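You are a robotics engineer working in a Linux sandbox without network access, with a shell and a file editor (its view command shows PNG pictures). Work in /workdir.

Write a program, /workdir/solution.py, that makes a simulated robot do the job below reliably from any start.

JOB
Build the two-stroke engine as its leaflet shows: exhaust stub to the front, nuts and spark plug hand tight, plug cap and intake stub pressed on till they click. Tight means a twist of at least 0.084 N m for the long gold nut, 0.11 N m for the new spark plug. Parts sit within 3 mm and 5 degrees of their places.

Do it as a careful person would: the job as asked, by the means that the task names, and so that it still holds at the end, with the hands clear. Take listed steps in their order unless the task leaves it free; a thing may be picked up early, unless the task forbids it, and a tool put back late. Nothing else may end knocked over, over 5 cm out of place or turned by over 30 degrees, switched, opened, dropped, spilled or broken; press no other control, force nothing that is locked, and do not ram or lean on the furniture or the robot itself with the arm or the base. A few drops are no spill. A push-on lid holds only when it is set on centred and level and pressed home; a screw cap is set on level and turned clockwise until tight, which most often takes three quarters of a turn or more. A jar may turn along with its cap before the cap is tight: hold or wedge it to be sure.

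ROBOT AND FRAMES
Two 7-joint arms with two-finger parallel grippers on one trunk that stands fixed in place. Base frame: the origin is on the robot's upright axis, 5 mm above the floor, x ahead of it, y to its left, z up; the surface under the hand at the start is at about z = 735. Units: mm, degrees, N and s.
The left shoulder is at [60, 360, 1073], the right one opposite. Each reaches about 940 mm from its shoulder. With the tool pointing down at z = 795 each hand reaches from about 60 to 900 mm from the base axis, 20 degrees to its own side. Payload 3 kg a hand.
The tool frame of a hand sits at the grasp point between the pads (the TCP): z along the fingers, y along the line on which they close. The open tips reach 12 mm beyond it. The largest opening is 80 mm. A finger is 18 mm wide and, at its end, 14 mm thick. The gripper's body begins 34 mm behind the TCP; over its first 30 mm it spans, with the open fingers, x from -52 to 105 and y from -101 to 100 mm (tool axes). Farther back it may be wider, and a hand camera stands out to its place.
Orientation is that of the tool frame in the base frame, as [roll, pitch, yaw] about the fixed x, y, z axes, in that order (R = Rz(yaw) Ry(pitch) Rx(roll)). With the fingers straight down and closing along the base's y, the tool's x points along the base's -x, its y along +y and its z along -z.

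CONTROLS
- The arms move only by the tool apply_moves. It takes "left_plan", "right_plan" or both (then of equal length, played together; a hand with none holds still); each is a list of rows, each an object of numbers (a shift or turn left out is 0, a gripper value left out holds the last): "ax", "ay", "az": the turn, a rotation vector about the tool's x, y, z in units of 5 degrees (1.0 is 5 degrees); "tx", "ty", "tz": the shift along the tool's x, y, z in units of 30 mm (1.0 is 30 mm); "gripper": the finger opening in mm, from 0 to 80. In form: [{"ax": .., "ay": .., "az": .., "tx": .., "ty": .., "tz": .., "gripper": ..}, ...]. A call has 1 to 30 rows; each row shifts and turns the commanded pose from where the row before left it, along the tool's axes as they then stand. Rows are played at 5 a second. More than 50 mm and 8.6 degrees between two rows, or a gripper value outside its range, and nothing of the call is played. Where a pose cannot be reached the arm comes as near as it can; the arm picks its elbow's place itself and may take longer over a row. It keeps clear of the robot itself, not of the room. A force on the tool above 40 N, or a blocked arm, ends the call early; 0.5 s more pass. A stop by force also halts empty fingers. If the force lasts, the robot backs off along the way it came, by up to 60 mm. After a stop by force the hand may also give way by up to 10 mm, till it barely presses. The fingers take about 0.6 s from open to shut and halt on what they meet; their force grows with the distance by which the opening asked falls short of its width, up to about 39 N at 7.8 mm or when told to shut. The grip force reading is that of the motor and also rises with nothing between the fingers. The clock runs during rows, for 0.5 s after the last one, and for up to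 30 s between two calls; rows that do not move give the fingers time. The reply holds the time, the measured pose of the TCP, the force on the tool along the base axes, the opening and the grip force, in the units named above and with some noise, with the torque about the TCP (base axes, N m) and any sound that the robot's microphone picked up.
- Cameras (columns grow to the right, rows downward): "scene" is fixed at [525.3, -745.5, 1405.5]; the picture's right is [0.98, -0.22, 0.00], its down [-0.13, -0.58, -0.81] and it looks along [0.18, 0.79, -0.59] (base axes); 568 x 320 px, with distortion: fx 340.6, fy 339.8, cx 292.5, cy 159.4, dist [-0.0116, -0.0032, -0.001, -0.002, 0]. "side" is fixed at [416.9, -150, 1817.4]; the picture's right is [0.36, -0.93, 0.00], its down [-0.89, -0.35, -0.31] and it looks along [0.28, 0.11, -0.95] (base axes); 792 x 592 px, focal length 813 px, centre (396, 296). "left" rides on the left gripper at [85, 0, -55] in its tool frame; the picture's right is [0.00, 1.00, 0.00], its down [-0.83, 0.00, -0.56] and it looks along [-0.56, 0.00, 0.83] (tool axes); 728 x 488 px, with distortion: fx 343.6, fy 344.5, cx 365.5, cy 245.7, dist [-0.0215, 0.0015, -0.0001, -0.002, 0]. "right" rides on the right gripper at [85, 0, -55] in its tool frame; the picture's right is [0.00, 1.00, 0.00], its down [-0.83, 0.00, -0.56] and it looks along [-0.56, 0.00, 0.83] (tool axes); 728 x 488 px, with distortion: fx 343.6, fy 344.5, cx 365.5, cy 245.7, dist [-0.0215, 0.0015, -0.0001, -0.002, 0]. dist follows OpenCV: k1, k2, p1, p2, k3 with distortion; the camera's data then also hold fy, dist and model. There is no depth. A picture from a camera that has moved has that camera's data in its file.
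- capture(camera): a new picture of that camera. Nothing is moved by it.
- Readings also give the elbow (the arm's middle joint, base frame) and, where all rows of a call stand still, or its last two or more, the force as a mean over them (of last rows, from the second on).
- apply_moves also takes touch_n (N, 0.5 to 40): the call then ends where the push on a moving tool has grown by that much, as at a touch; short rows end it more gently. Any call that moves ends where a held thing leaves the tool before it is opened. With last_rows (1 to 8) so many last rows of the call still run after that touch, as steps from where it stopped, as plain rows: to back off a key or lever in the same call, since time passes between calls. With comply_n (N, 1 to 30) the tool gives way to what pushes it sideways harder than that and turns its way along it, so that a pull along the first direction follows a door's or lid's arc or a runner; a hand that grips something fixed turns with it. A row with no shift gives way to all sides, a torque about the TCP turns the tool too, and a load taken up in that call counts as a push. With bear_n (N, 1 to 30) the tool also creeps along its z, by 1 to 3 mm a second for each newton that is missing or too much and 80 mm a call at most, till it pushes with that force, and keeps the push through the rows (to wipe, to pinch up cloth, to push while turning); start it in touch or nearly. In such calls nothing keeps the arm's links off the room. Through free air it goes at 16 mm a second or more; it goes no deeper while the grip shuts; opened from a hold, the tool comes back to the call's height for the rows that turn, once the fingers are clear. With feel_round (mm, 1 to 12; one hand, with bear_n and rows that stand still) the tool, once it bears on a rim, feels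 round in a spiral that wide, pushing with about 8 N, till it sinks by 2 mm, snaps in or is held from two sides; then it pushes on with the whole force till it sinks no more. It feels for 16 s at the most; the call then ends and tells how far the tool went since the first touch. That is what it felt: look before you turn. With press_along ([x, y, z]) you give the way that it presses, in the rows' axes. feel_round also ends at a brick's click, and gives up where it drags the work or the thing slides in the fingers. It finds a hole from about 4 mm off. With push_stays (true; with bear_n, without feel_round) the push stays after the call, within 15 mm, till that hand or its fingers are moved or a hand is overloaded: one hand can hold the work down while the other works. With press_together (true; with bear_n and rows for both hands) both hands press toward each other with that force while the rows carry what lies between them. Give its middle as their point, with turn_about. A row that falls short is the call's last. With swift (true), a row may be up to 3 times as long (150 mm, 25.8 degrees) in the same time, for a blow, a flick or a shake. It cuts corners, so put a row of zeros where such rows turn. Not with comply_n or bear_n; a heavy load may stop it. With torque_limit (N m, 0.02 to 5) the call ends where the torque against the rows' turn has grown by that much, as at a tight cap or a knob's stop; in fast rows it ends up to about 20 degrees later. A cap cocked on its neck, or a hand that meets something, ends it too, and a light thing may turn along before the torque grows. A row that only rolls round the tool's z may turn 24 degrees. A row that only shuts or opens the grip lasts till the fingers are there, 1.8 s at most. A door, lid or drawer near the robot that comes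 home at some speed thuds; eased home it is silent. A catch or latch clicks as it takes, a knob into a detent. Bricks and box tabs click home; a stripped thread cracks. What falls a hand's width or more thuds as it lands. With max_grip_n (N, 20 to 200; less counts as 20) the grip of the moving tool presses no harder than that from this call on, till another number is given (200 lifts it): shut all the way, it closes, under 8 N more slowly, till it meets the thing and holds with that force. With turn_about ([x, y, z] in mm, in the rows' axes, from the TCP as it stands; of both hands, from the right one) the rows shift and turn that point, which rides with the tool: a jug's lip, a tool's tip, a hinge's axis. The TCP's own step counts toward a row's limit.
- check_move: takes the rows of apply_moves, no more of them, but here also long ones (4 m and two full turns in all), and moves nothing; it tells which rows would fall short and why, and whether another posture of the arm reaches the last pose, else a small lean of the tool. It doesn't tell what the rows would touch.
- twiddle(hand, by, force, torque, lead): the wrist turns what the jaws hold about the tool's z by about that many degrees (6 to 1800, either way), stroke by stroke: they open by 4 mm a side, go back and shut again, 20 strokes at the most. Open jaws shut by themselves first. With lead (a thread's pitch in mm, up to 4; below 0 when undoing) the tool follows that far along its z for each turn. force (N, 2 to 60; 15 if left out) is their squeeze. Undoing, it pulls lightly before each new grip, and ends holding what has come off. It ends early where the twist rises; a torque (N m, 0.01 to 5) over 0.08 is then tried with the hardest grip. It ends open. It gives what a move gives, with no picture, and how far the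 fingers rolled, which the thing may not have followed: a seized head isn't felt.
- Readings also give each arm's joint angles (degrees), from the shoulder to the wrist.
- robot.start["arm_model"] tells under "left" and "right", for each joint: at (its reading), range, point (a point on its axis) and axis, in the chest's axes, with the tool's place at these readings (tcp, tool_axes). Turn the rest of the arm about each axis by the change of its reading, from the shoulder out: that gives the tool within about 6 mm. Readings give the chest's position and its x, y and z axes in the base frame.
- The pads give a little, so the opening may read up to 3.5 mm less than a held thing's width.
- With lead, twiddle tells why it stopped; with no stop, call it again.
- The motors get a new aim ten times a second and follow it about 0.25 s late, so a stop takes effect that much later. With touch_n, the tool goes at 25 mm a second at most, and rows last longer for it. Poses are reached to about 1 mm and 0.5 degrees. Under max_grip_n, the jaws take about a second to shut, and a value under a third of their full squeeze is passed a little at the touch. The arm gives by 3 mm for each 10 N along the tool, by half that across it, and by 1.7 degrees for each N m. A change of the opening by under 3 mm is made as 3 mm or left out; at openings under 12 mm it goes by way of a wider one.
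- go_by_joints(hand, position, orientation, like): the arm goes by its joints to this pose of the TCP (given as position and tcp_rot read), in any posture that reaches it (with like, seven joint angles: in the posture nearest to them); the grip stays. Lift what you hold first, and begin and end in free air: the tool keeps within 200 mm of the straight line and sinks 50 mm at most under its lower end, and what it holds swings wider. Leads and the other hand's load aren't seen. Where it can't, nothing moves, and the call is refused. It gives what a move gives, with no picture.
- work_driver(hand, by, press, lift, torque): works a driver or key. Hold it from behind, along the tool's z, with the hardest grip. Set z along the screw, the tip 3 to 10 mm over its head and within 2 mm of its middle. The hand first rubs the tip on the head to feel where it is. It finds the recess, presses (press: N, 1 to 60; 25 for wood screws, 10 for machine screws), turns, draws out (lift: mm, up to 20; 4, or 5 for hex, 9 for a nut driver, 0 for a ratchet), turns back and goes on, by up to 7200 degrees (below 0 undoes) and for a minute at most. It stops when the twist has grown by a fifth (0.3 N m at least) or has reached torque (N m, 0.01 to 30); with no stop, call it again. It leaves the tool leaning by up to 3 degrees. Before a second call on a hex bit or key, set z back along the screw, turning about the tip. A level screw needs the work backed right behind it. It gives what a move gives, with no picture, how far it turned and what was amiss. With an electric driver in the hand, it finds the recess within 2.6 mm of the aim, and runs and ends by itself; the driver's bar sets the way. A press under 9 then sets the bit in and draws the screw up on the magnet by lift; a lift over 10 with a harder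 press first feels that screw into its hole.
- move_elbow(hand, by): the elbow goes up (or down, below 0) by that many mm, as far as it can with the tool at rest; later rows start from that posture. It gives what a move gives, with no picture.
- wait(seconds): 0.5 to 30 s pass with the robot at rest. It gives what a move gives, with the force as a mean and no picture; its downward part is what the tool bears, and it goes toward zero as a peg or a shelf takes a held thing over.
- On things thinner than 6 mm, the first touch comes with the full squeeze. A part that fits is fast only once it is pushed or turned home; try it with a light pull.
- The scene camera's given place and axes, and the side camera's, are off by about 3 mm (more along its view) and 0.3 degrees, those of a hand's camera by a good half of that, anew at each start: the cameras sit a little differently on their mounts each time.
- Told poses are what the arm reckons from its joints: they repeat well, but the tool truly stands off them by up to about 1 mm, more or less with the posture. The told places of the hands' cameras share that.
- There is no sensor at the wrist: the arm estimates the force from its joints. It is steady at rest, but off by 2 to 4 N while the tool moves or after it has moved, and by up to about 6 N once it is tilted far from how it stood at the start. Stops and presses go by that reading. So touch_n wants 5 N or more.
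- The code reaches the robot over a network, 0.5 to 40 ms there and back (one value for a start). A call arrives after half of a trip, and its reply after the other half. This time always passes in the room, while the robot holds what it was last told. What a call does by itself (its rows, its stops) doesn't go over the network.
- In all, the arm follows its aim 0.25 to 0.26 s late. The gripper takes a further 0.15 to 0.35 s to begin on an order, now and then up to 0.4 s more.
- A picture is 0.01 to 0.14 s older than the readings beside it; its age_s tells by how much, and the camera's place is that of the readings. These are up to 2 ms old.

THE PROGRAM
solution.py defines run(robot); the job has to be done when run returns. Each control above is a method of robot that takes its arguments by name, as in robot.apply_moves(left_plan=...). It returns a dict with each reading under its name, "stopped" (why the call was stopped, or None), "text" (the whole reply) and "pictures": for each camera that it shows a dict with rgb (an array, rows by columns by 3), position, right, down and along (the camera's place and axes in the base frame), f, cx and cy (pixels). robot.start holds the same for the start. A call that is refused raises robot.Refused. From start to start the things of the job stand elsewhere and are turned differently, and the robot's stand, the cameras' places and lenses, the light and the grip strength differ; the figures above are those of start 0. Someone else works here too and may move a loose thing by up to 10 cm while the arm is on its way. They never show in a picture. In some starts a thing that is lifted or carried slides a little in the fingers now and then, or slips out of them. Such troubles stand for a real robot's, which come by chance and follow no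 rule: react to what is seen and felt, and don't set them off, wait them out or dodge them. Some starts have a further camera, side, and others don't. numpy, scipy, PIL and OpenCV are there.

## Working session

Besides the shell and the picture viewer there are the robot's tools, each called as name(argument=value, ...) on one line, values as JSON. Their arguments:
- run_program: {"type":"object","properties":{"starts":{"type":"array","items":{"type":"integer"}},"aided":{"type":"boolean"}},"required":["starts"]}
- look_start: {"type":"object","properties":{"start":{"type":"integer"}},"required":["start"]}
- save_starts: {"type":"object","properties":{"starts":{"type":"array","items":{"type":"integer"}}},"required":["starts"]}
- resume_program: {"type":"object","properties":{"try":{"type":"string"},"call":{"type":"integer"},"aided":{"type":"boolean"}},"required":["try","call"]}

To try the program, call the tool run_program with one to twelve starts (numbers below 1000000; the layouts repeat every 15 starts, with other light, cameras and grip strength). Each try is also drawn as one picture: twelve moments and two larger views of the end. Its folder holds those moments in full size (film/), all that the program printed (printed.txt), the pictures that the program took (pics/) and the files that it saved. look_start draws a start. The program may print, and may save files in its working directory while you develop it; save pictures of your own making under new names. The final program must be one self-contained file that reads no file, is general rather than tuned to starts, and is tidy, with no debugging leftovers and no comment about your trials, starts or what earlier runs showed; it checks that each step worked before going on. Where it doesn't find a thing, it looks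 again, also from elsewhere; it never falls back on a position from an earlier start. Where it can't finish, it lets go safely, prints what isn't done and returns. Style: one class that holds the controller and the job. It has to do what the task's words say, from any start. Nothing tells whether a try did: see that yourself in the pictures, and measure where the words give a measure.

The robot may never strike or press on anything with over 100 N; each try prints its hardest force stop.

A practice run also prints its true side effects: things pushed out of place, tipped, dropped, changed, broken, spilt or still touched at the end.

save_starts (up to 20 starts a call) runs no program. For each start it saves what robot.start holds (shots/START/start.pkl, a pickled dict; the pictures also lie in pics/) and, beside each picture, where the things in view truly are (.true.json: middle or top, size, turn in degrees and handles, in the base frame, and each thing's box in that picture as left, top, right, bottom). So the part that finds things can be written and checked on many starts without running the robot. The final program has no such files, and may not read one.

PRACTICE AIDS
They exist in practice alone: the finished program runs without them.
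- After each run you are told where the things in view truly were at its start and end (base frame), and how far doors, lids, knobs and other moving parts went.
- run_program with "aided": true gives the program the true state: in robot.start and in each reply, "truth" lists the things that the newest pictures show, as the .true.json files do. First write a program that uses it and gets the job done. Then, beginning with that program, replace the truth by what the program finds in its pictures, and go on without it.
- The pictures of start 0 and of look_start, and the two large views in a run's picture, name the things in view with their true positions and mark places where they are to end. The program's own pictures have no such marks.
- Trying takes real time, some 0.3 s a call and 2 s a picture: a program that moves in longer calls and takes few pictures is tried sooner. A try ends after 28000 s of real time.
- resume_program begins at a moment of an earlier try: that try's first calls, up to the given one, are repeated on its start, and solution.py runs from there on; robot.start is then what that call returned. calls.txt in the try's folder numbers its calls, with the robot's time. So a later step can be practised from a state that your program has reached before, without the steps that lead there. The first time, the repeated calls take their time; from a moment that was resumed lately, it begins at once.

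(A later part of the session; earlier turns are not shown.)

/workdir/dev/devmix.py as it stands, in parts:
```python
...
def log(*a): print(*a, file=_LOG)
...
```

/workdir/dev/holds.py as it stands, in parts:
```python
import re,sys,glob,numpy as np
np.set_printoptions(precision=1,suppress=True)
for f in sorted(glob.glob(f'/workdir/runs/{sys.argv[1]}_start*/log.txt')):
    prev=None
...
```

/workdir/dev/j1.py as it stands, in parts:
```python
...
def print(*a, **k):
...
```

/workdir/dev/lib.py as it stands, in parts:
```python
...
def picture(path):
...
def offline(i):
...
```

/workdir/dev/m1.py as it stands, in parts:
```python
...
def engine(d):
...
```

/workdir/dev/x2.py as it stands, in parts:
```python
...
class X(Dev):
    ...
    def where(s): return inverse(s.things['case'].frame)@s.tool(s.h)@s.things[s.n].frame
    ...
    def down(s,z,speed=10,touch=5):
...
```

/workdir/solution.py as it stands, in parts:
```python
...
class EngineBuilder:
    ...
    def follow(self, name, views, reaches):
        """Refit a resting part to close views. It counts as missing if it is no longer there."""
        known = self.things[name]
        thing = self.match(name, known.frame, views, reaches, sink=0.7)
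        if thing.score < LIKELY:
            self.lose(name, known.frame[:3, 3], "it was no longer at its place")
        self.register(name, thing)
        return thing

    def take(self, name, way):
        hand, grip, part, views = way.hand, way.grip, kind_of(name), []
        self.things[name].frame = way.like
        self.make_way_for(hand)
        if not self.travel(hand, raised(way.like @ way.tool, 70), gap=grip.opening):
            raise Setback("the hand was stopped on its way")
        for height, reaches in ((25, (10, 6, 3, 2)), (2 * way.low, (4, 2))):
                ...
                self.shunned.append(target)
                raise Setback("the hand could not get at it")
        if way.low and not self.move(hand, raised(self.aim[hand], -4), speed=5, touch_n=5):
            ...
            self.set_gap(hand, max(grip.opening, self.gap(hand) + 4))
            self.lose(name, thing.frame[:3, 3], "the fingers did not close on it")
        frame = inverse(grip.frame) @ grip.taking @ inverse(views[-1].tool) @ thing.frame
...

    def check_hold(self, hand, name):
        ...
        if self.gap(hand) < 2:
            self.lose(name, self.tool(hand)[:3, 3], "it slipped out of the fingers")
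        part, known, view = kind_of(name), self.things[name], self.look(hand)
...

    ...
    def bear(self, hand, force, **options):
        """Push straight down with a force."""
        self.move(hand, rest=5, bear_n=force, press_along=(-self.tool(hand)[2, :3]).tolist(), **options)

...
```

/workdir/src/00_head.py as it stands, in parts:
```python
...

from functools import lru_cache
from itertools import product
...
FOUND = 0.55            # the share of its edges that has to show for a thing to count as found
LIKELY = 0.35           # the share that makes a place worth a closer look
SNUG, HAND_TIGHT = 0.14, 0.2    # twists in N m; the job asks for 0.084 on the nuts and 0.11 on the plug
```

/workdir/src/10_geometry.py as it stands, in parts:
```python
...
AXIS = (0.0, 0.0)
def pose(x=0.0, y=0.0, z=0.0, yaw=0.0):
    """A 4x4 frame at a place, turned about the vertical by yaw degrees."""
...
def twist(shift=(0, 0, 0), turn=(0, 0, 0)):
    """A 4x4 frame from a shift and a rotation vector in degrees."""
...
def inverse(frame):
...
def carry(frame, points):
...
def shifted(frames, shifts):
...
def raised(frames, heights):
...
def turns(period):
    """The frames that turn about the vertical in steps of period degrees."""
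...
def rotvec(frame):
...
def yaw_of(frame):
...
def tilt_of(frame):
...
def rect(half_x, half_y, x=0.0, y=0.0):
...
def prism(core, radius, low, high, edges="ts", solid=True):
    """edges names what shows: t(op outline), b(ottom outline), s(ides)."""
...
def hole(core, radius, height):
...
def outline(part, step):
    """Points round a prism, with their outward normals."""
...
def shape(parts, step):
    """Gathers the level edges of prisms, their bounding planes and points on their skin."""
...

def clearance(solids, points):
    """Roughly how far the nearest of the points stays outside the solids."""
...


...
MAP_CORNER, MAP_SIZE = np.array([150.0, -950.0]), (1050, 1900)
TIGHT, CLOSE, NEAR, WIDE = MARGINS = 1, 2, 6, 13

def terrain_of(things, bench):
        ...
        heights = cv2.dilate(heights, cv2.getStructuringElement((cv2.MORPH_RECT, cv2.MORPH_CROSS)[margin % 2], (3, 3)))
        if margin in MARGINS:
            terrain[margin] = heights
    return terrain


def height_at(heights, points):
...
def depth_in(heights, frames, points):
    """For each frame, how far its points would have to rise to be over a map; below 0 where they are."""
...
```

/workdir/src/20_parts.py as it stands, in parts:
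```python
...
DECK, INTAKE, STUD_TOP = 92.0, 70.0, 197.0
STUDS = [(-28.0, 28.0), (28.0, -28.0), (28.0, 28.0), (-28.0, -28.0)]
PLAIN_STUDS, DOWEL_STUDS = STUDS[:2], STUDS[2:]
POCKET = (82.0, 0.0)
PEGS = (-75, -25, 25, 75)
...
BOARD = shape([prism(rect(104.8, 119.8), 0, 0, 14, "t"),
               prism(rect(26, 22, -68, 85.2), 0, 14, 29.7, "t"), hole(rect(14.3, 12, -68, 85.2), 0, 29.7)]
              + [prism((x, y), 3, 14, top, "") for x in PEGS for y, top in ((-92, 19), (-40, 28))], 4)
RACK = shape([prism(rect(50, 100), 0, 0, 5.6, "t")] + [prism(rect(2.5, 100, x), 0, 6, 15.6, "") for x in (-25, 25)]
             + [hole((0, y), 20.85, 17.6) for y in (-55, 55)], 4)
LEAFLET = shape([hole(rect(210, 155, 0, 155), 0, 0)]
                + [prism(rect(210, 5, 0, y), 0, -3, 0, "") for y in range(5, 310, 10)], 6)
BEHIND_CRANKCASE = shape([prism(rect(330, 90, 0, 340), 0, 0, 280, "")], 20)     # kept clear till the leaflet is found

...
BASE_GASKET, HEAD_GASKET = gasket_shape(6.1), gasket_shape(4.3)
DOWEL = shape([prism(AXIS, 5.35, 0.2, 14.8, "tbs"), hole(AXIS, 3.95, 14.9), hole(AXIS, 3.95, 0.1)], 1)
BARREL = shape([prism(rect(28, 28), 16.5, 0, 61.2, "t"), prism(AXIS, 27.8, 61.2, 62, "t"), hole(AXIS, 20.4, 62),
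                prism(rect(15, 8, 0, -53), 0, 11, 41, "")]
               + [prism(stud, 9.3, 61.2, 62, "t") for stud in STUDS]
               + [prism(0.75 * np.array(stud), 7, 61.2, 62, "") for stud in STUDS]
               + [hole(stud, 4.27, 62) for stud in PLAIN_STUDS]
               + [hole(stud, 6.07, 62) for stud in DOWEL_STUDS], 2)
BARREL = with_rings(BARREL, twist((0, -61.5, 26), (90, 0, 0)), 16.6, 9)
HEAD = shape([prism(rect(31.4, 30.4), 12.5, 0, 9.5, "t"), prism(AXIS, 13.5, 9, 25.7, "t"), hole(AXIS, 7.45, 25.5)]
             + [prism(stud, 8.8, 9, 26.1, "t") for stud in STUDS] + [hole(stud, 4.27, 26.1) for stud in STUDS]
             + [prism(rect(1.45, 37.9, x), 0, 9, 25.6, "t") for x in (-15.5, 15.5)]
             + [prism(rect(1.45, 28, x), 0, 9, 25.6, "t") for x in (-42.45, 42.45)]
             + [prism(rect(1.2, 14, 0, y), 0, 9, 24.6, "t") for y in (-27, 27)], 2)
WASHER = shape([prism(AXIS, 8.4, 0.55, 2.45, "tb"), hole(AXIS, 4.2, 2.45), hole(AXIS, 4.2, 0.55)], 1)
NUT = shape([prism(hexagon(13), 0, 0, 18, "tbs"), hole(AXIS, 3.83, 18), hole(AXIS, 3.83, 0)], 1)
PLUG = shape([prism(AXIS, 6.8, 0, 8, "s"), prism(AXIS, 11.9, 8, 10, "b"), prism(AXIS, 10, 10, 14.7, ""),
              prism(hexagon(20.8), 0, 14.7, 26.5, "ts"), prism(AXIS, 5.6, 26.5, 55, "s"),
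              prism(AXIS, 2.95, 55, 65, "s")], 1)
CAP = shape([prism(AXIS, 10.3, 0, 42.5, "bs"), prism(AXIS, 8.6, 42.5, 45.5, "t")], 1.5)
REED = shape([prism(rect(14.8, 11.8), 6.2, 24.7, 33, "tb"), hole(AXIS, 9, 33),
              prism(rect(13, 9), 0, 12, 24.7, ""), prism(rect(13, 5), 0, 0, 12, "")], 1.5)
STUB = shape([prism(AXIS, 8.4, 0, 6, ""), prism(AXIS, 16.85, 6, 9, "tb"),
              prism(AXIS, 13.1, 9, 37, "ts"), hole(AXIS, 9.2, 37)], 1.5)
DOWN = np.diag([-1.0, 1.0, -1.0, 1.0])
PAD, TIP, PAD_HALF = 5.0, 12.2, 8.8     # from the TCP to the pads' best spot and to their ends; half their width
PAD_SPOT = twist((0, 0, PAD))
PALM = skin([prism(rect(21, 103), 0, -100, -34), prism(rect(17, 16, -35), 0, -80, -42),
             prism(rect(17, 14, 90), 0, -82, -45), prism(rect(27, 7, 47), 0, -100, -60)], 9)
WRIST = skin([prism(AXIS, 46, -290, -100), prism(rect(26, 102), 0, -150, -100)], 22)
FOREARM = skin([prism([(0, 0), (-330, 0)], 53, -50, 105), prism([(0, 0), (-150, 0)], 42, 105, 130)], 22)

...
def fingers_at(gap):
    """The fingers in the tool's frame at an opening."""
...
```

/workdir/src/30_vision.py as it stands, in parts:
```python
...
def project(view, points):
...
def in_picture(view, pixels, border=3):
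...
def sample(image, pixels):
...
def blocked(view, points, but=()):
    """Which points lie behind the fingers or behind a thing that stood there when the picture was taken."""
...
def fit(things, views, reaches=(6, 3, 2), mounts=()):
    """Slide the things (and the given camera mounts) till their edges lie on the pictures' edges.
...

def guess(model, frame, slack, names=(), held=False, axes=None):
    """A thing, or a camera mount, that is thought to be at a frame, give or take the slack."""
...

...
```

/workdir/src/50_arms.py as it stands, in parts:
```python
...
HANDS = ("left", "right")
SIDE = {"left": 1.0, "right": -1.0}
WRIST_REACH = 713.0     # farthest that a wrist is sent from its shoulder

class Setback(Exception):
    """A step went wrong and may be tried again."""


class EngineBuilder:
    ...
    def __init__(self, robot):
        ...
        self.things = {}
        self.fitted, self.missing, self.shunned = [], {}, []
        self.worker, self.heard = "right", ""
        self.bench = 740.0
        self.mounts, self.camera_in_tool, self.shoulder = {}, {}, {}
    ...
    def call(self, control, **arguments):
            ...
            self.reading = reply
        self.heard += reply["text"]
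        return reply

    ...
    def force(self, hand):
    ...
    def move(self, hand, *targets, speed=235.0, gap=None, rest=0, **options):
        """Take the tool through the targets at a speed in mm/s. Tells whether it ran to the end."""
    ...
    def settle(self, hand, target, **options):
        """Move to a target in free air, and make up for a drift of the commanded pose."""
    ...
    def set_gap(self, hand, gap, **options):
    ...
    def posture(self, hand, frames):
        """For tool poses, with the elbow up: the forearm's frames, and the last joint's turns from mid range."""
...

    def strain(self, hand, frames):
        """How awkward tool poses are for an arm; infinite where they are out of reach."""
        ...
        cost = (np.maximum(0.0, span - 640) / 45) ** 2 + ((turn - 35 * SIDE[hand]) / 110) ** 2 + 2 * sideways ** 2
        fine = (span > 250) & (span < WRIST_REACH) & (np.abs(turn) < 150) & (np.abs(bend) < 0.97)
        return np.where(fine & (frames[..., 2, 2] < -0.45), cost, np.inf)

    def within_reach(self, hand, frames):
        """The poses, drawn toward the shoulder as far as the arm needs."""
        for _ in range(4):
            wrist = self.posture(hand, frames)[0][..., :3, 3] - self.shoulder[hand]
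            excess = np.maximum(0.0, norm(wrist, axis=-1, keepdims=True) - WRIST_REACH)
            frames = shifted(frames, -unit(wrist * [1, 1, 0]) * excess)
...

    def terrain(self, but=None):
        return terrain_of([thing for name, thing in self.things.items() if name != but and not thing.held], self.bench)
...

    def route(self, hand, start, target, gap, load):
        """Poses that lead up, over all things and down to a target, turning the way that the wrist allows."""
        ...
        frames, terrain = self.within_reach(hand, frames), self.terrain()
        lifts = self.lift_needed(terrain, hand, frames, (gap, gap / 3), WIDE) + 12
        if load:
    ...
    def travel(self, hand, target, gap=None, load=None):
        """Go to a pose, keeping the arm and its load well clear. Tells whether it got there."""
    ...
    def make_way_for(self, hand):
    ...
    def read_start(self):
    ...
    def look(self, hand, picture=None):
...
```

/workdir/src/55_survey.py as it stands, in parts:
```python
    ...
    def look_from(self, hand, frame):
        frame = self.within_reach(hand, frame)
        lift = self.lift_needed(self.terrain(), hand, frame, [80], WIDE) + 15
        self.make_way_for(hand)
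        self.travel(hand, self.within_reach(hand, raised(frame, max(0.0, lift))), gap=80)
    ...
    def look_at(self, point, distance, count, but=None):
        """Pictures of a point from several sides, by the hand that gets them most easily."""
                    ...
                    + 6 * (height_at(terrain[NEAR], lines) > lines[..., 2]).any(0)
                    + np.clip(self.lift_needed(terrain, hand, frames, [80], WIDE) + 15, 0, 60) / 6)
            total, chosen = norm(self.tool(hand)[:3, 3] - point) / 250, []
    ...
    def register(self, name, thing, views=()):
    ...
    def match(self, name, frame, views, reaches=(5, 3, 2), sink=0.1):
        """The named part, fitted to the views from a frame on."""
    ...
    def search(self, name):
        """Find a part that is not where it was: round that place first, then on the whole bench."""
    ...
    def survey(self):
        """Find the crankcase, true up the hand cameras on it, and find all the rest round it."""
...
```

```bash
cd /workdir && cat > dev/ed.py <<'E'
def sub(f,a,b):
    f='/workdir/'+f;s=open(f).read(); assert a in s,(f,a); open(f,'w').write(s.replace(a,b,1))
def cut(f,a,b,new):
    f='/workdir/'+f;s=open(f).read(); i=s.index(a); j=s.index(b,i) if b else len(s); open(f,'w').write(s[:i]+new+s[j:])
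E
cat > src/40_kinds.py <<'E'
# ------------------------------------------------------------------- steps

ROUND = 15              # the step in which the turns of a round part are tried
LEANS = (0, 12, -12, 24, -24, 35, -35, 45, -45, 54, -54, 70, -70, 90, -90, 112, -112, 135, -135, 158, -158, 180)


def grip_at(width, zone, spot, opening, pitch=0.0, roll=0.0, yaw=0.0, offset=(0.0, 0.0, 0.0)):
    """A way to hold a part that is so wide along a zone of points: tool poses in the part's frame.

    The pads take it at a spot, leaning by a pitch about their closing line. A hand that is rolled, yawed or
    off centre as it closes (taking) pushes a light part into line with its pads (frame).
    """
    lean = twist(turn=(0, pitch, 0)) @ twist((-offset[0], 0, -PAD - offset[2]))
    return Record(width=width, zone=zone, spot=spot, opening=opening, frame=spot @ DOWN @ lean,
                  taking=spot @ pose(yaw=yaw) @ DOWN @ twist(turn=(roll, 0, 0)) @ lean @ pose(y=-offset[1]),
                  cost=(min(abs(pitch), 54) / 18) ** 2 + (roll / 7) ** 2)


def grips(width, zone, height, spots=((0, 0, 0),), pitches=LEANS, rolls=(0,), spare=12.0):
    """The usual grips at a height and at spots (x, y, yaw), where a part is so wide between the heights of a zone."""
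    return [grip_at(width, np.linspace((x, y, zone[0]), (x, y, zone[1]), 21), pose(x, y, height, yaw), width + spare,
                    pitch, roll) for pitch in pitches for roll in rolls for x, y, yaw in spots]


def bite_of(zone):
    """How well the pads cover a grip's zone that is given in the tool's frame; 1 is ample."""
    length = norm(zone[..., -1, :] - zone[..., 0, :], axis=-1).max()
    inside = np.minimum(PAD_HALF - np.abs(zone[..., 0]), np.minimum(TIP - zone[..., 2], zone[..., 2] + 5))
    return (inside > min(1.5, length / 5)).mean(-1) * length / min(length, 10)


def kind(label, model, holds, period, base, seat, mouth, drop, tumbles=(), two_ended=False, squeeze=200,
         lead=None, thread=0.0, pressed=False, face=None):
    """A kind of part. It looks the same every period degrees, and if two-ended also upside down.

    Its foot belongs at the height seat on its base, and meets its guide at the height mouth. It may be let go
    up to drop mm above the seat, and screws on from there by thread mm. tumbles are the turns in which it can lie
    when it has fallen over. A flat ring shows its colour at the radius face.
    """
    likes = turns(period)
    if two_ended:
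        flip = twist(model.middle) @ twist(turn=(180, 0, 0)) @ pose(yaw=90 * (period == 180)) @ twist(-model.middle)
        likes = np.concatenate([likes, flip @ likes])
    rests = []
    for fallen in (twist(turn=turn) for turn in [(0, 0, 0), *tumbles]):
        yaws = turns(6)[:1 if period == ROUND else period // 6] if abs(fallen[2, 2]) > 0.9 else turns(12)
        rests.append(yaws[:15 if two_ended and period < 180 else None]
                     @ raised(fallen, -carry(fallen, model.skin)[:, 2].min() * (fallen[2, 2] < 1)))
    return Record(label=label, model=model, grips=holds, period=period, likes=likes, base=base, seat=seat, mouth=mouth,
                  drop=drop, rests=rests, squeeze=squeeze, lead=lead, thread=thread, pressed=pressed, face=face,
                  slides_down=two_ended and not lead, seat_turns=turns(ROUND if lead else period))


UPSIDE_DOWN = (180, 0, 0)
GASKET_GRIPS = grips(64, (0, 2), 4.5, [(0, 0, 0), (0, 0, 90)], LEANS[:7])
BARREL_SPOTS = [(32.7 * x, 32.7 * y, 90 * x * x + flip)
                for flip in (0, 180) for x, y in ((1, 0), (-1, 0), (0, 1), (0, -1))]
KINDS = {
    "dowel": kind("dowel", DOWEL, grips(10.5, (0, 15), 11, pitches=LEANS[:15], rolls=(0, 12, -12), spare=10), ROUND,
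                  "crankcase", DECK - 4.5, STUD_TOP, 95, [(90, 0, 0)], two_ended=True),
    "green": kind("green base gasket", BASE_GASKET, GASKET_GRIPS, 180,
                  "crankcase", DECK - 0.8, STUD_TOP, 95, two_ended=True, squeeze=20, face=26.5),
    "barrel": kind("cylinder barrel", BARREL, grips(26.5, (45, 61), 57, BARREL_SPOTS, LEANS[:5]), 360,
                   "crankcase", DECK + 2, STUD_TOP, 14),
    "copper": kind("copper head gasket", HEAD_GASKET, GASKET_GRIPS, 180,
                   "crankcase", DECK + 63.3, STUD_TOP, 32, two_ended=True, squeeze=20, face=26.5),
    "head": kind("head", HEAD, grips(34, (10, 25.5), 20, [(0, 0, 90)], LEANS[:7], spare=10), 180,
                 "crankcase", DECK + 64.5, STUD_TOP, 8),
    "washer": kind("washer", WASHER, grips(16.5, (0.5, 2.5), 5, pitches=LEANS[:11]), ROUND,
                   "crankcase", DECK + 91.1, STUD_TOP, 8, two_ended=True, face=6.4),
    "nut": kind("long gold nut", NUT, grips(13, (0, 18), 12, [(0, 0, 30)], LEANS[:15]), 60,
                "crankcase", DECK + 100.3, STUD_TOP, 0, [(0, 90, 0)], two_ended=True, lead=1.0, thread=6.2),
    "plug": kind("spark plug", PLUG, grips(11.2, (28, 55), 42, [(0, 0, 0), (0, 0, 30)], LEANS[:17], spare=16), 60,
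                 "head", 19, 25.7, 0, [(0, 97, 0)], lead=1.25, thread=5.1),
    "cap": kind("plug cap", CAP, grips(20.6, (8, 42), 30), ROUND,
                "plug", 37, 66, 0, [(90, 0, 0), UPSIDE_DOWN], pressed=True),
    "reed": kind("reed valve", REED, grips(36, (24.7, 33), 33) + grips(42, (24.7, 33), 33, [(0, 0, 90)]), 180,
                 "crankcase", INTAKE - 24.7, INTAKE, 8, [(62, 0, 0), (0, 72, 0), UPSIDE_DOWN]),
    "stub": kind("intake stub", STUB, grips(26.2, (11, 37), 27), ROUND,
                 "reed", 27, 33, 0, [(97, 0, 0), UPSIDE_DOWN], pressed=True),
}

# The parts in the leaflet's order, each with its place on its base.
SEATS = {**{f"dowel {i + 1}": stud for i, stud in enumerate(DOWEL_STUDS)},
         "green": AXIS, "barrel": AXIS, "copper": AXIS, "head": AXIS,
         **{f"{name} {i + 1}": stud for name in ("washer", "nut") for i, stud in enumerate(STUDS)},
         "plug": AXIS, "cap": AXIS, "reed": POCKET, "stub": AXIS}

# The pegs, holes and rails that the kit's holders have for the parts.
HOLDERS = {"green": ("rack", (0, -55, 15.6)), "copper": ("rack", (0, 55, 15.6)),
           **{f"washer {i + 1}": ("board", (x, -40, 23)) for i, x in enumerate(PEGS)},
           **{f"nut {i + 1}": ("board", (x, -92, 14)) for i, x in enumerate(PEGS)},
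           "plug": ("board", (25, 20, 6.5)), "cap": ("board", (72, 75, 14)),
           "stub": ("board", (0, 85, 8.7)), "reed": ("board", (-68, 85.2, 5))}

# How each fixture leans, on which side of the crankcase it is sought, and how far its edges are followed.
FIXTURES = {"leaflet": (LEAFLET, twist((0, 0, 5.5), (60, 0, 0)), (0, 210, 0), (24, 12, 6, 3)),
            "board": (BOARD, np.eye(4), (280, 30, 0), (6, 3, 2)),
            "rack": (RACK, np.eye(4), (-330, 0, 0), (6, 3, 2))}


def kind_of(name):
    return KINDS[name.split()[0]]


E
cat > src/60_plan.py <<'E'
    # ---- planning

    def crowding(self, terrain, hand, tools, gaps):
        """How far tool poses have to rise to be clear, and a cost for how close they then still are."""
        lifts = np.maximum(0.0, self.lift_needed(terrain, hand, tools, gaps))
        near = self.overlaps(terrain, hand, raised(tools, lifts), gaps[-1:], (NEAR, NEAR, WIDE))
        return lifts, np.clip(near[:2].max(0), 0, 8) / 5 + 5 * (near[2] > -4)

    def best_taking(self, terrain, hand, part, frame, grip):
        """The easiest way to get a grip on a part at a frame: its cost, the part's like frame, and the tool in it."""
        likes = frame @ part.likes
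        cost = self.strain(hand, raised(likes @ grip.taking, [[0], [50]])).max(0)
        likes, cost = likes[np.isfinite(cost)], cost[np.isfinite(cost)]
        if not len(likes):
            return Record(cost=np.inf)
        tools = likes @ grip.taking
        lifts, crowded = self.crowding(terrain, hand, tools, [grip.width, grip.opening])
        bite = bite_of(carry(inverse(grip.frame), grip.zone) - lifts[:, None, None] * tools[:, None, 2, :3])
        cost = np.where(bite < 0.4, np.inf, cost + crowded + 5 * np.maximum(0, 1 - bite) + self.dislike(tools))
        best = cost.argmin()
        return Record(cost=cost[best], hand=hand, grip=grip, like=likes[best], cramped=crowded[best] >= 5,
                      low=bool(part.face and lifts[best] > 0),
                      tool=inverse(likes[best]) @ raised(tools[best], lifts[best]))

    def dislike(self, tools):
        """A cost for tool poses that are much like those that have failed."""
        return sum(6 * (norm((tools - failed) * [25, 25, 25, 1], axis=(1, 2)) < 15) for failed in self.shunned)

    def best_setting(self, terrain, hand, goal, hold, width):
        """The easiest of a goal's frames for a part with the tool at `hold` in it, and how far it has to fall."""
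        cost = self.strain(hand, raised(goal.frames @ hold, [[0], [goal.depth + 20]])).max(0)
        frames, cost = goal.frames[np.isfinite(cost)], cost[np.isfinite(cost)]
        if not len(frames):
            return Record(cost=np.inf)
        drops, crowded = self.crowding(terrain, hand, raised(frames @ hold, goal.least_drop), [width, width + 8])
        drops += goal.least_drop
        cost = np.where(drops > goal.drop, np.inf, cost + crowded + 2 * drops / (goal.drop + 4))
        best = cost.argmin()
        return Record(cost=cost[best], frame=frames[best], drop=drops[best])

    def plan(self, name, frame, goal=None, terrain=None, grips=None):
        """The hand and grip that bring a part from a frame to a goal most easily, or None."""
        part, best = kind_of(name), Record(cost=np.inf)
        terrain = terrain or self.terrain(but=name)
        for grip, hand in product(sorted(grips or part.grips, key=lambda grip: grip.cost), HANDS):
            if grip.cost >= best.cost:
                break
            way = self.best_taking(terrain, hand, part, frame, grip)
            way.cost += grip.cost
            if goal and way.cost < best.cost:
                way.cost += self.best_setting(terrain, hand, goal, grip.frame, grip.width).cost
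            best = min(best, way, key=lambda option: option.cost)
        return best if np.isfinite(best.cost) else None

    def rate_variations(self, terrain, hand, frame, grip, trials):
        """Costs of variations (pitch, roll, yaw, offset) of a grip, mostly by the room that they leave."""
        tools = np.tile(np.eye(4), (len(trials), 1, 1))
        tools[:, :3, :3] = Rotation.from_euler("ZXY", trials[:, 2::-1] * [-1, 1, 1], degrees=True).as_matrix()
        tools = frame @ grip.spot @ DOWN @ tools @ shifted(inverse(PAD_SPOT), -trials[:, 3:])
        cost = self.strain(hand, tools, UTMOST) / 2 + ((trials[:, 1:5] / [10, np.inf, 5, 16]) ** 2).sum(1)
        left = np.flatnonzero(np.isfinite(cost) & (np.abs(trials[:, 4] * tools[:, 2, 1]) < 2.5))
        for points in (fingers_at(round(grip.width)).skin[::5], PALM[::12], WRISTS[hand][::3]):
            left = left[depth_in(terrain[0], tools[left], points) < 0]
        rated = np.full(len(trials), np.inf)
        openings = np.minimum(80, grip.opening + 8 * np.ceil(np.abs(trials[left, 4]) / 4))
        for opening in np.unique(openings):
            some = left[openings == opening]
            bite = bite_of((carry(frame, grip.zone) - tools[some, None, :3, 3]) @ tools[some, :3, :3])
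            rated[some] = cost[some] + 10 * np.maximum(0, 1 - bite) ** 2 + 30 * (bite < 0.3) + self.dislike(tools[some])
            rated[some] += sum(ROOM_VALUES.values())
            for margin, value in ROOM_VALUES.items():
                some = some[self.overlaps(terrain, hand, tools[some], [grip.width, opening],
                                          (TIGHT, margin, margin)).max(0) < 0]
                rated[some] -= value
        return rated

    def plan_cramped(self, name, frame, goal, terrain):
        """A way to a part that the usual grips cannot get at, bred from very many hand poses; or None."""
        part, ways = kind_of(name), []
        chance = np.random.default_rng(len(self.shunned))
        for hand, grip, half_turn in product(HANDS, [grip for grip in part.grips if not grip.cost], turns(180)):
            like = frame @ half_turn if part.period < 360 else frame
            limits = np.array([180 if len(part.rests) > 1 else 45, 20, 90 if part.period < 180 else 20,
                               5, 30 if part.model.radius < 15 else 2, 5])
            trials = chance.uniform(-limits, limits, (250000, 6))
            for scatter in (1.0, 0.6, 0.3, 0.0):
                rated = self.rate_variations(terrain, hand, like, grip, trials)
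                best = trials[np.argsort(rated)[:40]]
                trials = best + chance.normal(0, scatter, (100, 40, 6)) * [5, 4, 6, 2, 6, 2]
                trials = np.clip(np.vstack([best, *trials]), -limits, limits)
            (pitch, roll, yaw), offset = best[0, :3], best[0, 3:]
            opening = min(80, grip.opening + 2 * abs(offset[1]) + abs(yaw) / 4 * (part.period >= 180))
            grip = grip_at(grip.width, grip.zone, grip.spot, opening, pitch, roll, yaw, offset)
            cost = rated.min() + self.best_setting(terrain, hand, goal, grip.frame, grip.width).cost / 2
            ways.append(Record(cost=cost, hand=hand, grip=grip, like=like, cramped=True, low=False, tool=grip.taking))
        return min((way for way in ways if way.cost < 35), key=lambda way: way.cost, default=None)

    def seat_of(self, name):
        """The goal for a part on the engine. A gasket is let go before the palm gets between the studs."""
        part = kind_of(name)
        seat, depth = self.things[part.base].frame @ pose(*SEATS[name], part.seat), part.mouth - part.seat
        return Record(frames=seat @ part.seat_turns, depth=depth, drop=part.drop, base=part.base,
                      least_drop=max(0.0, depth - 36) if part.face else 0.0)

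    def free_spots(self, name, rests):
        """A goal on the bench in front of the crankcase, well away from other things."""
        room = cv2.distanceTransform(np.uint8(self.terrain(but=name)[0] < self.bench + 1), cv2.DIST_L2, 3)
        spots = carry(self.things["crankcase"].frame, list(product(range(-160, 281, 20), (-135, -160, -185), [0])))
        space = np.minimum(height_at(room, spots), kind_of(name).model.radius + 70)
        spots = spots[space > space.max() - 8]
        frames = shifted(rests, spots[::1 + len(spots) // 6, None]).reshape(-1, 4, 4)
        return Record(frames=frames, depth=0.0, drop=4.0, base=None, least_drop=0.0)

E
cat > src/70_handle.py <<'E'
    # ---- taking and setting down

    def lose(self, name, place, reason):
        self.things.pop(name, None)
        self.missing[name], self.held = place, None
        raise Setback(reason)

    def follow(self, name, views, reaches):
        """Refit a resting part to close views. It counts as missing if the last view does not show it."""
        known = self.things[name]
        if self.match(name, known.frame, views[-1:], reaches, sink=0.7).score < PRESENT:
            self.lose(name, known.frame[:3, 3], "it was no longer at its place")
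        self.register(name, self.match(name, known.frame, views, reaches, sink=0.7))
        return self.things[name].frame

    def approach(self, name, way):
        """Bring the open fingers round a part, watching it on the way down. Gives the last picture."""
        hand, views, target = way.hand, [], way.like @ way.tool
        self.things[name].frame = way.like
        self.make_way_for(hand)
        height = max(70, self.lift_needed(self.terrain(), hand, target, [way.grip.opening], (NEAR, NEAR, WIDE)) + 8)
        if not self.travel(hand, raised(target, height), gap=way.grip.opening):
            raise Setback("the hand was stopped on its way")
        for height, reaches in ((height, (10, 6, 3, 2)), (25, (10, 6, 3, 2)), (2 * way.low, (4, 2)))[not way.cramped:]:
            views.append(self.look(hand))
            target = raised(self.follow(name, views, reaches) @ way.tool, height)
            self.settle(hand, target, touch_n=7)
            if norm(self.tool(hand)[:3, 3] - target[:3, 3]) > 3:
                self.shunned.append(way.like @ way.tool)
                raise Setback("the hand could not get at it")
        if way.low and not self.move(hand, raised(self.aim[hand], -4), speed=5, touch_n=5):
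            self.move(hand, raised(self.aim[hand], 0.3), rest=1)
        views.append(self.look(hand))
        self.follow(name, views, (4, 2))
        return views[-1]

    def take(self, name, way):
        hand, grip, part = way.hand, way.grip, kind_of(name)
        view = self.approach(name, way)
        thing = self.things[name]
        if part.face:
            self.colours[name] = colour_of(view, thing, part.face)
        self.set_gap(hand, 0, max_grip_n=part.squeeze)
        if not grip.width - 4 < self.gap(hand) < grip.width + 3:
            self.shunned.append(view.tool)
            self.set_gap(hand, min(80, max(grip.opening, self.gap(hand) + 4)))
            self.lose(name, thing.frame[:3, 3], "the fingers did not close on it")
        frame = inverse(grip.frame) @ grip.taking @ inverse(view.tool) @ thing.frame
        self.register(name, guess(part.model, frame, np.ones(6), held=True))
        self.hand, self.held, self.width = hand, name, grip.width
        self.rise(32, speed=50)
        self.check_hold()

    def rise(self, least, speed=80):
        """Lift the working hand straight up, out of all tight places."""
        aim, gap = self.aim[self.hand], self.gap(self.hand)
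        lift = self.lift_needed(self.terrain(), self.hand, aim, [gap], (NEAR, NEAR, WIDE)) + 10
        self.move(self.hand, raised(aim, max(lift, least)), speed=speed, rest=1)

    def load(self):
        """The held part, if it is still held."""
        if self.gap(self.hand) < 0.6 * self.width:
            self.lose(self.held, self.tool(self.hand)[:3, 3], "it slipped out of the fingers")
        return self.things[self.held]

    def check_hold(self):
        """See whether the held part has sunk or swung between the pads. Gives the picture."""
        known, view = self.load(), self.look(self.hand)
        plumb = twist((0, 0, PAD + 2), (0, np.degrees(np.arctan2(-view.tool[2, 0], -view.tool[2, 2])), 0))

        def trial(sink, swing, slack, reaches):
            frame = plumb @ twist((0, 0, sink), (0, swing, 0)) @ inverse(plumb) @ known.frame
            thing = guess(known.model, frame, slack, known.names, held=True, axes=inverse(frame) @ plumb)
            fit([thing], [view], reaches)
            return thing

        best = firm = trial(0, 0, [0.02, 1, 0.02, 0.05, 0.05, 0.2], (4, 2))
        if firm.score < max(0.7, known.score - 0.12):
            best = max((trial(sink, swing, [0.1, 1, 2, 1, 5, 1], (7, 4, 3, 2))
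                        for sink, swing in product((0, 3, 6, -3), (0, -7, 7, -14, 14))),
                       key=lambda thing: thing.score * thing.seen)
        self.register(self.held, best if best.score * best.seen > (firm.score + 0.12) * firm.seen else firm)
        return view

    def centre(self, frame):
        """Bring the held part to a frame in small steps, till it is well centred."""
        target = frame @ inverse(self.load().frame)
        self.settle(self.hand, raised(target, 2), speed=40)
        for attempt in range(7):
            miss = target[:3, 3] - self.tool(self.hand)[:3, 3]
            if attempt and norm(miss[:2]) < 0.3 + 0.05 * attempt:
                break
            self.move(self.hand, shifted(self.aim[self.hand], miss * [0.7, 0.7, 1]), speed=15)

    def line_up(self, goal):
        """Hold the part just over its goal, going by pictures that show both. Gives the chosen setting, or None."""
        for _ in range(4):
            held = self.load()
            setting = self.best_setting(self.terrain(), self.hand, goal, inverse(held.frame), self.width)
            if not np.isfinite(setting.cost):
                break
            arrived = self.travel(self.hand, raised(setting.frame, goal.depth + 16) @ inverse(held.frame), load=held)
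            view = self.check_hold()
            if not arrived or norm(rotvec(inverse(held.frame) @ self.load().frame)) > 3:
                continue
            if goal.base:
                base = self.things[goal.base]
                seen = guess(base.model, base.frame, [1, 1, 0.5, 0.005, 0.005, 0.3], base.names)
                fit([seen], [view], (4, 2))
                setting.frame = seen.frame @ inverse(base.frame) @ setting.frame
            for _ in range(3):
                before = carry(self.load().frame, held.model.skin)
                self.centre(raised(setting.frame, goal.depth + 4))
                self.check_hold()
                if norm(carry(self.load().frame, held.model.skin) - before, axis=1).max() < 0.8:
                    break
            return setting
        return None

    def height_over(self, frame):
        return (self.tool(self.hand) @ self.load().frame)[2, 3] - frame[2, 3]

    def bear(self, force, **options):
        """Push straight down with a force."""
        self.move(self.hand, rest=5, bear_n=force, press_along=(-self.tool(self.hand)[2, :3]).tolist(), **options)

    def lower(self, frame, heights):
        """Lower the held part by stages, feeling for the way in where it catches. Gives its height over the frame."""
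        for speed, height in zip((10, 20), heights):
            while (start := self.height_over(frame)) > height + 1:
                if self.move(self.hand, raised(self.aim[self.hand], height - start), speed=speed, touch_n=6):
                    break
                if (caught := self.height_over(frame)) < max(0.0, heights[-1]) + 2:
                    return caught
                self.bear(9, feel_round=3)
                if self.height_over(frame) > caught - 1.5:
                    return caught
        return self.height_over(frame)

    def press_home(self):
        """Push the held part on. Tells whether it clicked."""
        self.sounds = set()
        self.bear(30)
        if not self.sounds & CLICKS:
            self.move(self.hand, raised(self.aim[self.hand], -35), speed=12)
        return bool(self.sounds & CLICKS)

    def put(self, goal):
        """Set the held part down at a goal and leave it. Tells whether that worked; if not, it is still held."""
        for _ in range(3):
            if not (setting := self.line_up(goal)):
                break
            last = setting.drop or -3.0
            height = self.lower(setting.frame, (max(goal.depth - 7, last), last))
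            if height < max(min(goal.depth - 2.2, goal.drop + 6), 2):
                if not (goal.base and kind_of(self.held).pressed) or self.press_home():
                    self.leave(setting.frame)
                    return True
            self.aim[self.hand] = self.tool(self.hand)
            self.rise(goal.depth + 16 - height, speed=40)
            self.check_hold()
        return False

    def leave(self, frame):
        """Let go of the held part, which is to come to rest at a frame, and rise from it."""
        self.set_gap(self.hand, self.width + 8)
        self.register(self.held, guess(kind_of(self.held).model, frame, np.ones(6)))
        self.held = None
        self.rise(35)

    def set_aside(self):
        """Put the held part down on a free spot, however it is held."""
        held, tool = self.load(), self.tool(self.hand)
        spot = self.free_spots(self.held, np.eye(4)).frames[0][:3, 3]
        skin = carry(tool @ held.frame, held.model.skin)
        self.travel(self.hand, shifted(tool, spot - (*skin.mean(0)[:2], skin[:, 2].min() - 40)), load=held)
        self.move(self.hand, raised(self.aim[self.hand], -60), speed=20, touch_n=6)
        self.leave(self.tool(self.hand) @ held.frame)

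E
cat > src/80_job.py <<'E'
    # ---- the job

    def on_guide(self, name, views):
        """The best fit of a part on its seat, with its height over that seat."""
        part, goal = kind_of(name), self.seat_of(name)
        spin = 0.01 if part.period == ROUND else 10 if part.lead else 1
        fits = [guess(part.model, raised(frame, -depth), [0.5, 0.5, 3, 1, 1, spin], (name,))
                for frame in goal.frames[:4 if part.lead else 1] for depth in np.arange(0, part.thread + 1, 2.0)]
        for thing in fits:
            fit([thing], views, (4, 3, 2))
        best = max(fits, key=lambda thing: thing.score)
        best.height = best.frame[2, 3] - goal.frames[0][2, 3]
        if part.face and not any(alike(colour_of(view, best, part.face), self.colours[name]) for view in views):
            best.score = 0.0
        return best

    def confirm(self, name):
        """Make sure by pictures that a part is on its seat. Gives its height over the seat."""
        place = self.seat_of(name).frames[0][:3, 3]
        thing = self.on_guide(name, [self.look(self.hand)])
        if thing.score < FOUND or thing.seen < 25:
            thing = self.on_guide(name, self.look_at(place + thing.model.middle, 170, 2, but=name))
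        if thing.score < PRESENT:
            self.lose(name, place, "it is not on its seat")
        thing.frame = pose(*thing.frame[:3, 3], yaw_of(thing.frame))
        self.register(name, thing)
        return thing.height

    def way_stations(self, name):
        """Goals on the bench for a part that cannot go to its seat as it lies, the most helpful first."""
        upright, *fallen = (turns(30) @ rests[0] for rests in kind_of(name).rests)
        lying = [frames for frames in fallen if frames[0, 2, 2] > -0.9]
        return [self.free_spots(name, frames)
                for frames in [upright] + [frames[frames[:, 0, 2] < -0.7] for frames in lying] + fallen]

    def bring(self, name, seat=None):
        """Carry a part to its seat, or else to a better place on the bench. Tells whether it is on the seat."""
        frame, terrain, stations = self.things[name].frame, self.terrain(but=name), self.way_stations(name)
        goals = [seat] * bool(seat) + stations
        choices = [(self.plan, goal) for goal in goals] + [(self.plan_cramped, goal) for goal in stations]
        for planner, goal in choices:
            if way := planner(name, frame, goal, terrain):
                break
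        else:
            raise Setback("no hand can get at it")
        self.take(name, way)
        for option in goals[[option is goal for option in goals].index(True):]:
            if self.put(option):
                return option is seat
        self.set_aside()
        self.lose(name, self.tool(self.hand)[:3, 3], "it had to be put aside")

    def place(self, name):
        """Get a part onto its seat."""
        part, seat = kind_of(name), self.seat_of(name)
        if name in self.missing:
            fell_at = self.missing[name]
            if not part.pressed and fell_at is not None and norm((fell_at - seat.frames[0][:3, 3])[:2]) < 45:
                with suppress(Setback):
                    if self.confirm(name) < 2.5 or part.slides_down:
                        return
        if name in self.missing:
            self.search(name)
        if not any(self.bring(name, seat) for _ in range(5)):
            raise Setback("it could not be brought to its seat")
        if self.confirm(name) > 2.5 and not (part.slides_down or part.pressed):
            raise Setback("it does not sit right")

    def twiddle(self, name, by, torque):
        """Turn a nut or the plug by at most so many degrees. Tells whether it got as tight as the torque."""
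        while by > 30:
            reply = self.call("twiddle", hand=self.hand, by=min(by, 1800), lead=kind_of(name).lead, torque=torque)
            self.aim[self.hand] = self.tool(self.hand)
            if "rose to the torque" in reply["text"]:
                return True
            rolled = re.search(r"fingers rolled: ([\d.]+)", reply["text"])
            by -= max(float(rolled[1]) if rolled else 0, 360)
        return False

    def screw_down(self, name):
        """Turn a nut or the plug that stands on its thread till it is tight."""
        if name in self.missing:
            self.place(name)
        part, frame = kind_of(name), self.things[name].frame
        if not (way := self.plan(name, frame, grips=part.grips[:1])):
            raise Setback("no hand can turn it")
        self.hand = way.hand
        self.make_way_for(way.hand)
        self.travel(way.hand, raised(way.like @ way.tool, 30), gap=way.grip.opening)
        seen = self.on_guide(name, [self.look(way.hand)])
        self.settle(way.hand, shifted(way.like @ way.tool, (seen.frame - frame)[:3, 3]), touch_n=7)
        snug = self.twiddle(name, 360 * float(max(seen.height + part.thread, 0) + 3) / part.lead, SNUG)
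        if snug:
            self.twiddle(name, 90, HAND_TIGHT)
        self.rise(35)
        if self.confirm(name) > 1.8 - part.thread or not snug:
            raise Setback("it is not tight")

    def clear_the_engine(self):
        """Fetch out the parts that would be out of reach once the engine stands taller."""
        tower = guess(TOWER, self.things["crankcase"].frame, np.ones(6))
        for name in list(SEATS)[list(SEATS).index("copper"):]:
            if name in self.things:
                if not self.plan(name, self.things[name].frame, terrain=self.terrain(name, [tower])):
                    with suppress(Setback):
                        self.persist(self.fetch, name, tries=3)

    def fetch(self, name):
        if name in self.missing:
            self.search(name)
        self.bring(name)

    def persist(self, step, name, tries=7):
        """Try a step on a part till it works."""
        for tries_left in reversed(range(tries)):
            try:
                return step(name)
            except Setback as trouble:
                print(f"The {kind_of(name).label}: {trouble}.")
                if not tries_left:
                    raise

    def install(self, name):
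        self.persist(self.place, name)
        if kind_of(name).lead:
            self.persist(self.screw_down, name, tries=4)
        self.fitted.append(name)

    def build(self):
        self.read_start()
        self.survey()
        self.clear_the_engine()
        for name in SEATS:
            self.install(name)
E
python3 - <<'E'
import sys;sys.path.insert(0,'/workdir/dev')
from ed import *
sub('src/00_head.py','from functools','import re\nfrom contextlib import suppress\nfrom functools')
sub('src/00_head.py','LIKELY =','PRESENT = 0.45          # the share that will do where the thing is known to have been\nLIKELY =')
sub('src/00_head.py','on the plug\n','on the plug\nCLICKS = {"click", "snap"}\nHANDS = ("left", "right")\nSIDE = {"left": 1.0, "right": -1.0}\n')
cut('src/10_geometry.py','def clearance','# -----','')
sub('src/10_geometry.py','TIGHT, CLOSE, NEAR, WIDE = MARGINS = 1, 2, 6, 13','TIGHT, CLOSE, NEAR, WIDE = 1, 2, 6, 13\nROOM_VALUES = {0: 30, CLOSE: 5, 4: 4, NEAR: 3, 9: 2}     # what each further margin is worth in a cramped place')
sub('src/10_geometry.py','''        if margin in MARGINS:
            terrain[margin] = heights''','''        terrain[margin] = heights''')
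sub('src/20_parts.py','''WRIST = skin([prism(AXIS, 46, -290, -100), prism(rect(26, 102), 0, -150, -100)], 22)
''','''WRISTS = {hand: skin([prism(AXIS, 45, -290, -100), prism([AXIS, (0, -75 * side)], 26, -150, -100)], 15)
          for hand, side in SIDE.items()}
''')
sub('src/20_parts.py','42, 105, 130)], 22)','42, 105, 130)], 15)')
sub('src/20_parts.py','BEHIND_CRANKCASE =','TOWER = shape([prism(rect(45, 45), 0, DECK, STUD_TOP + 8), prism(AXIS, 11, DECK, 254)], 20)    # the built engine\nBEHIND_CRANKCASE =')
sub('src/30_vision.py','def guess(','''def colour_of(view, thing, radius):
    """The colour of a ring's upper face, or None if that is hidden."""
    rim = outline(hole(AXIS, radius, 0), radius / 6)[0]
    points = carry(thing.frame, np.c_[rim, np.full(len(rim), thing.model.parts[0].high)])
    points = points[in_picture(view, project(view, points)) & ~blocked(view, points, thing.names)]
    return np.median(sample(view.smooth, project(view, points)[None])[0], 0) if len(points) > 5 else None


def alike(colour, other):
    """Whether two colours may be those of one thing in different light."""
    if colour is None or other is None:
        return other is None
    ratios = np.log((colour + 12) / (other + 12))
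    return np.ptp(ratios) < 0.45 and -1.2 < ratios.mean() < 0.75


def guess(''')
cut('src/50_arms.py','HANDS =','\n\nclass Setback','''# How far a wrist is sent from its shoulder, its last joint from mid range, and the tool from pointing down.
USUAL, UTMOST = Record(reach=712, turn=150, tilt=63), Record(reach=716, turn=158, tilt=70)
''')
cut('src/50_arms.py','        self.fitted,','        self.bench','''        self.fitted, self.missing, self.colours = [], {}, {}
        self.shunned, self.sounds = [], set()
        self.hand, self.held, self.width = "right", None, 0.0
''')
sub('src/50_arms.py','''        self.heard += reply["text"]
''','''        for heard in re.findall(r"heard: (.*)", reply["text"]):
            self.sounds.update(re.findall(r"[a-z]+", heard))
''')
sub('src/50_arms.py','def strain(self, hand, frames):','def strain(self, hand, frames, limits=USUAL):')
cut('src/50_arms.py','        fine = (span','\n    def within','''        fine = (span > 250) & (span < limits.reach) & (np.abs(turn) < limits.turn) & (np.abs(bend) < 0.97)
        return np.where(fine & (frames[..., 2, 2] < -np.cos(np.radians(limits.tilt))), cost, np.inf)
''')
sub('src/50_arms.py','- WRIST_REACH)','- UTMOST.reach)')
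cut('src/50_arms.py','    def terrain(','    def route','''    def terrain(self, but=None, more=()):
        standing = [thing for name, thing in self.things.items() if name != but and not thing.held]
        return terrain_of([*standing, *more], self.bench)

    def overlaps(self, terrain, hand, frames, gaps, margins):
        """How far tool poses have to rise till the fingers, the palm and the arm clear all things by their margins."""
        fingers, palm, arm = (terrain[margin] for margin in margins)
        return np.array([np.max([depth_in(fingers, frames, fingers_at(round(gap)).skin) for gap in gaps], 0) + 0.7,
                         depth_in(palm, frames, PALM) + 2.5,
                         np.maximum(depth_in(arm, frames, WRISTS[hand]),
                                    depth_in(arm, self.posture(hand, frames)[0], FOREARM)) + 3])

    def lift_needed(self, terrain, hand, frames, gaps, margins=(TIGHT, CLOSE, NEAR)):
        return self.overlaps(terrain, hand, frames, gaps, margins).max(0)

''')
sub('src/50_arms.py','(gap, gap / 3), WIDE) + 12','(gap, gap / 3), [WIDE] * 3) + 14')
sub('src/55_survey.py','[80], WIDE) + 15\n','[80], [WIDE] * 3) + 18\n')
sub('src/55_survey.py','[80], WIDE) + 15,','[80], [WIDE] * 3) + 18,')
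E
cat > /tmp/p2.py <<'E'
exec(open('/workdir/dev/lib.py').read())
def desc(s,w):
    f=w.like@w.tool;fa,t=s.posture(w.hand,f);T=s.terrain(s.cur)
    m=max([m for m in range(14) if s.overlaps(T,w.hand,f,[w.grip.opening],(1,m,m)).max()<0.01],default=-1)
    d=inverse(w.grip.frame)@w.grip.taking
    return f'{w.hand[0].upper()} c{w.cost:.0f} tilt{180-tilt_of(f):.0f} m{m} turn{t:.0f} span{norm(fa[:3,3]-s.shoulder[w.hand]):.0f} open{w.grip.opening:.0f} mis{norm(rotvec(d)):.0f} bite{bite_of(carry(inverse(w.tool),w.grip.zone)):.1f}'
class F(EngineBuilder):
    def take(s,n,w):
        s.cur=n;s.w=w
        if w.cost>6: s.out+=f'\n    {n} {desc(s,w)} {time.time()-s.t0:.0f}s'
    def put(s,g):
        b=s.best_setting(s.terrain(s.cur),s.w.hand,g,s.w.grip.frame,s.w.grip.width)
        s.things[s.cur].frame=b.frame
        if not g.base: s.out+=f' {s.cur}->bench tilt {tilt_of(b.frame):.0f}'
        return True
    def confirm(s,n): return 0
    def screw_down(s,n):
        s.things[n].frame=raised(s.things[n].frame,-6)
        if not s.plan(n,s.things[n].frame,grips=kind_of(n).grips[:1]): s.out+=f' [{n} NO SCREW]'
    def persist(s,step,n,tries=1):
        try: step(n)
        except Setback as e: s.out+=f'\n    [{n} {e}]';s.things[n].frame=s.seat_of(n).frames[0]
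for i in map(int,sys.argv[1:]):
    s=offline(i);s.__class__=F;s.things,s.mounts,s.bench=pickle.load(open(f'/workdir/dev/world{i}.pkl','rb'));s.t0=time.time();s.out=f'{i}:'
    if 'dowel 2' not in s.things: s.register('dowel 2',guess(DOWEL,pose(568,37,s.bench+5.3,113)@twist(turn=(90,0,0))@pose(z=-7.5),[1]*6))
    s.clear_the_engine()
    for n in SEATS: s.install(n)
    print(s.out,f'| {time.time()-s.t0:.0f}s',flush=True)
E
export OMP_NUM_THREADS=1; python3 /tmp/p2.py 0 1 2 3 4 5 6 7 > /tmp/a 2>&1 & python3 /tmp/p2.py 8 9 10 11 12 13 14 >/tmp/b 2>&1; wait; cat /tmp/a /tmp/b
```

```text
0: reed->bench tilt 0
    dowel 1 L c8 tilt12 m13 turn35 span674 open20 mis12 bite0.8 19s
    dowel 2 R c19 tilt46 m2 turn-125 span689 open20 mis12 bite0.4 19s
    reed R c7 tilt24 m13 turn134 span534 open48 mis0 bite0.8 22s | 22s
1:
    [dowel 2 no hand can get at it] | 11s
2: dowel 1->bench tilt 0
    reed R c6 tilt24 m12 turn96 span532 open48 mis0 bite0.8 10s | 10s
3: reed->bench tilt 0 dowel 1->bench tilt 0
    copper L c11 tilt35 m13 turn-138 span698 open76 mis0 bite1.0 31s | 33s
4:
    reed R c8 tilt24 m2 turn43 span689 open48 mis0 bite0.7 4s | 4s
5: dowel 1->bench tilt 0 reed->bench tilt 0 | 10s
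6: | 4s
7:
    dowel 1 L c6 tilt12 m13 turn119 span703 open20 mis0 bite1.0 1s
    dowel 2 L c6 tilt12 m13 turn84 span702 open20 mis0 bite1.0 1s reed->bench tilt 0 | 4s
8:
    dowel 1 L c10 tilt12 m13 turn50 span701 open20 mis12 bite0.5 1s
    reed R c7 tilt24 m13 turn63 span503 open48 mis0 bite0.8 4s | 4s
9:
    reed R c17 tilt54 m3 turn129 span499 open48 mis0 bite0.8 4s | 4s
10: reed->bench tilt 0
    dowel 1 L c18 tilt46 m6 turn96 span688 open20 mis12 bite0.6 10s
    dowel 2 L c20 tilt19 m0 turn-144 span713 open48 mis28 bite0.6 14s dowel 2->bench tilt 0
    reed R c7 tilt35 m13 turn-44 span383 open48 mis0 bite0.8 17s | 17s
11:
    dowel 1 R c8 tilt26 m9 turn3 span702 open80 mis77 bite0.5 6s dowel 1->bench tilt 0
    dowel 2 R c18 tilt17 m3 turn-75 span711 open20 mis12 bite0.6 7s | 10s
12: reed->bench tilt 0 | 4s
13:
    reed R c6 tilt24 m13 turn-140 span681 open48 mis0 bite0.8 4s | 4s
14:
    [dowel 2 no hand can get at it]
    reed R c9 tilt35 m3 turn70 span542 open48 mis0 bite0.8 14s | 15s
```

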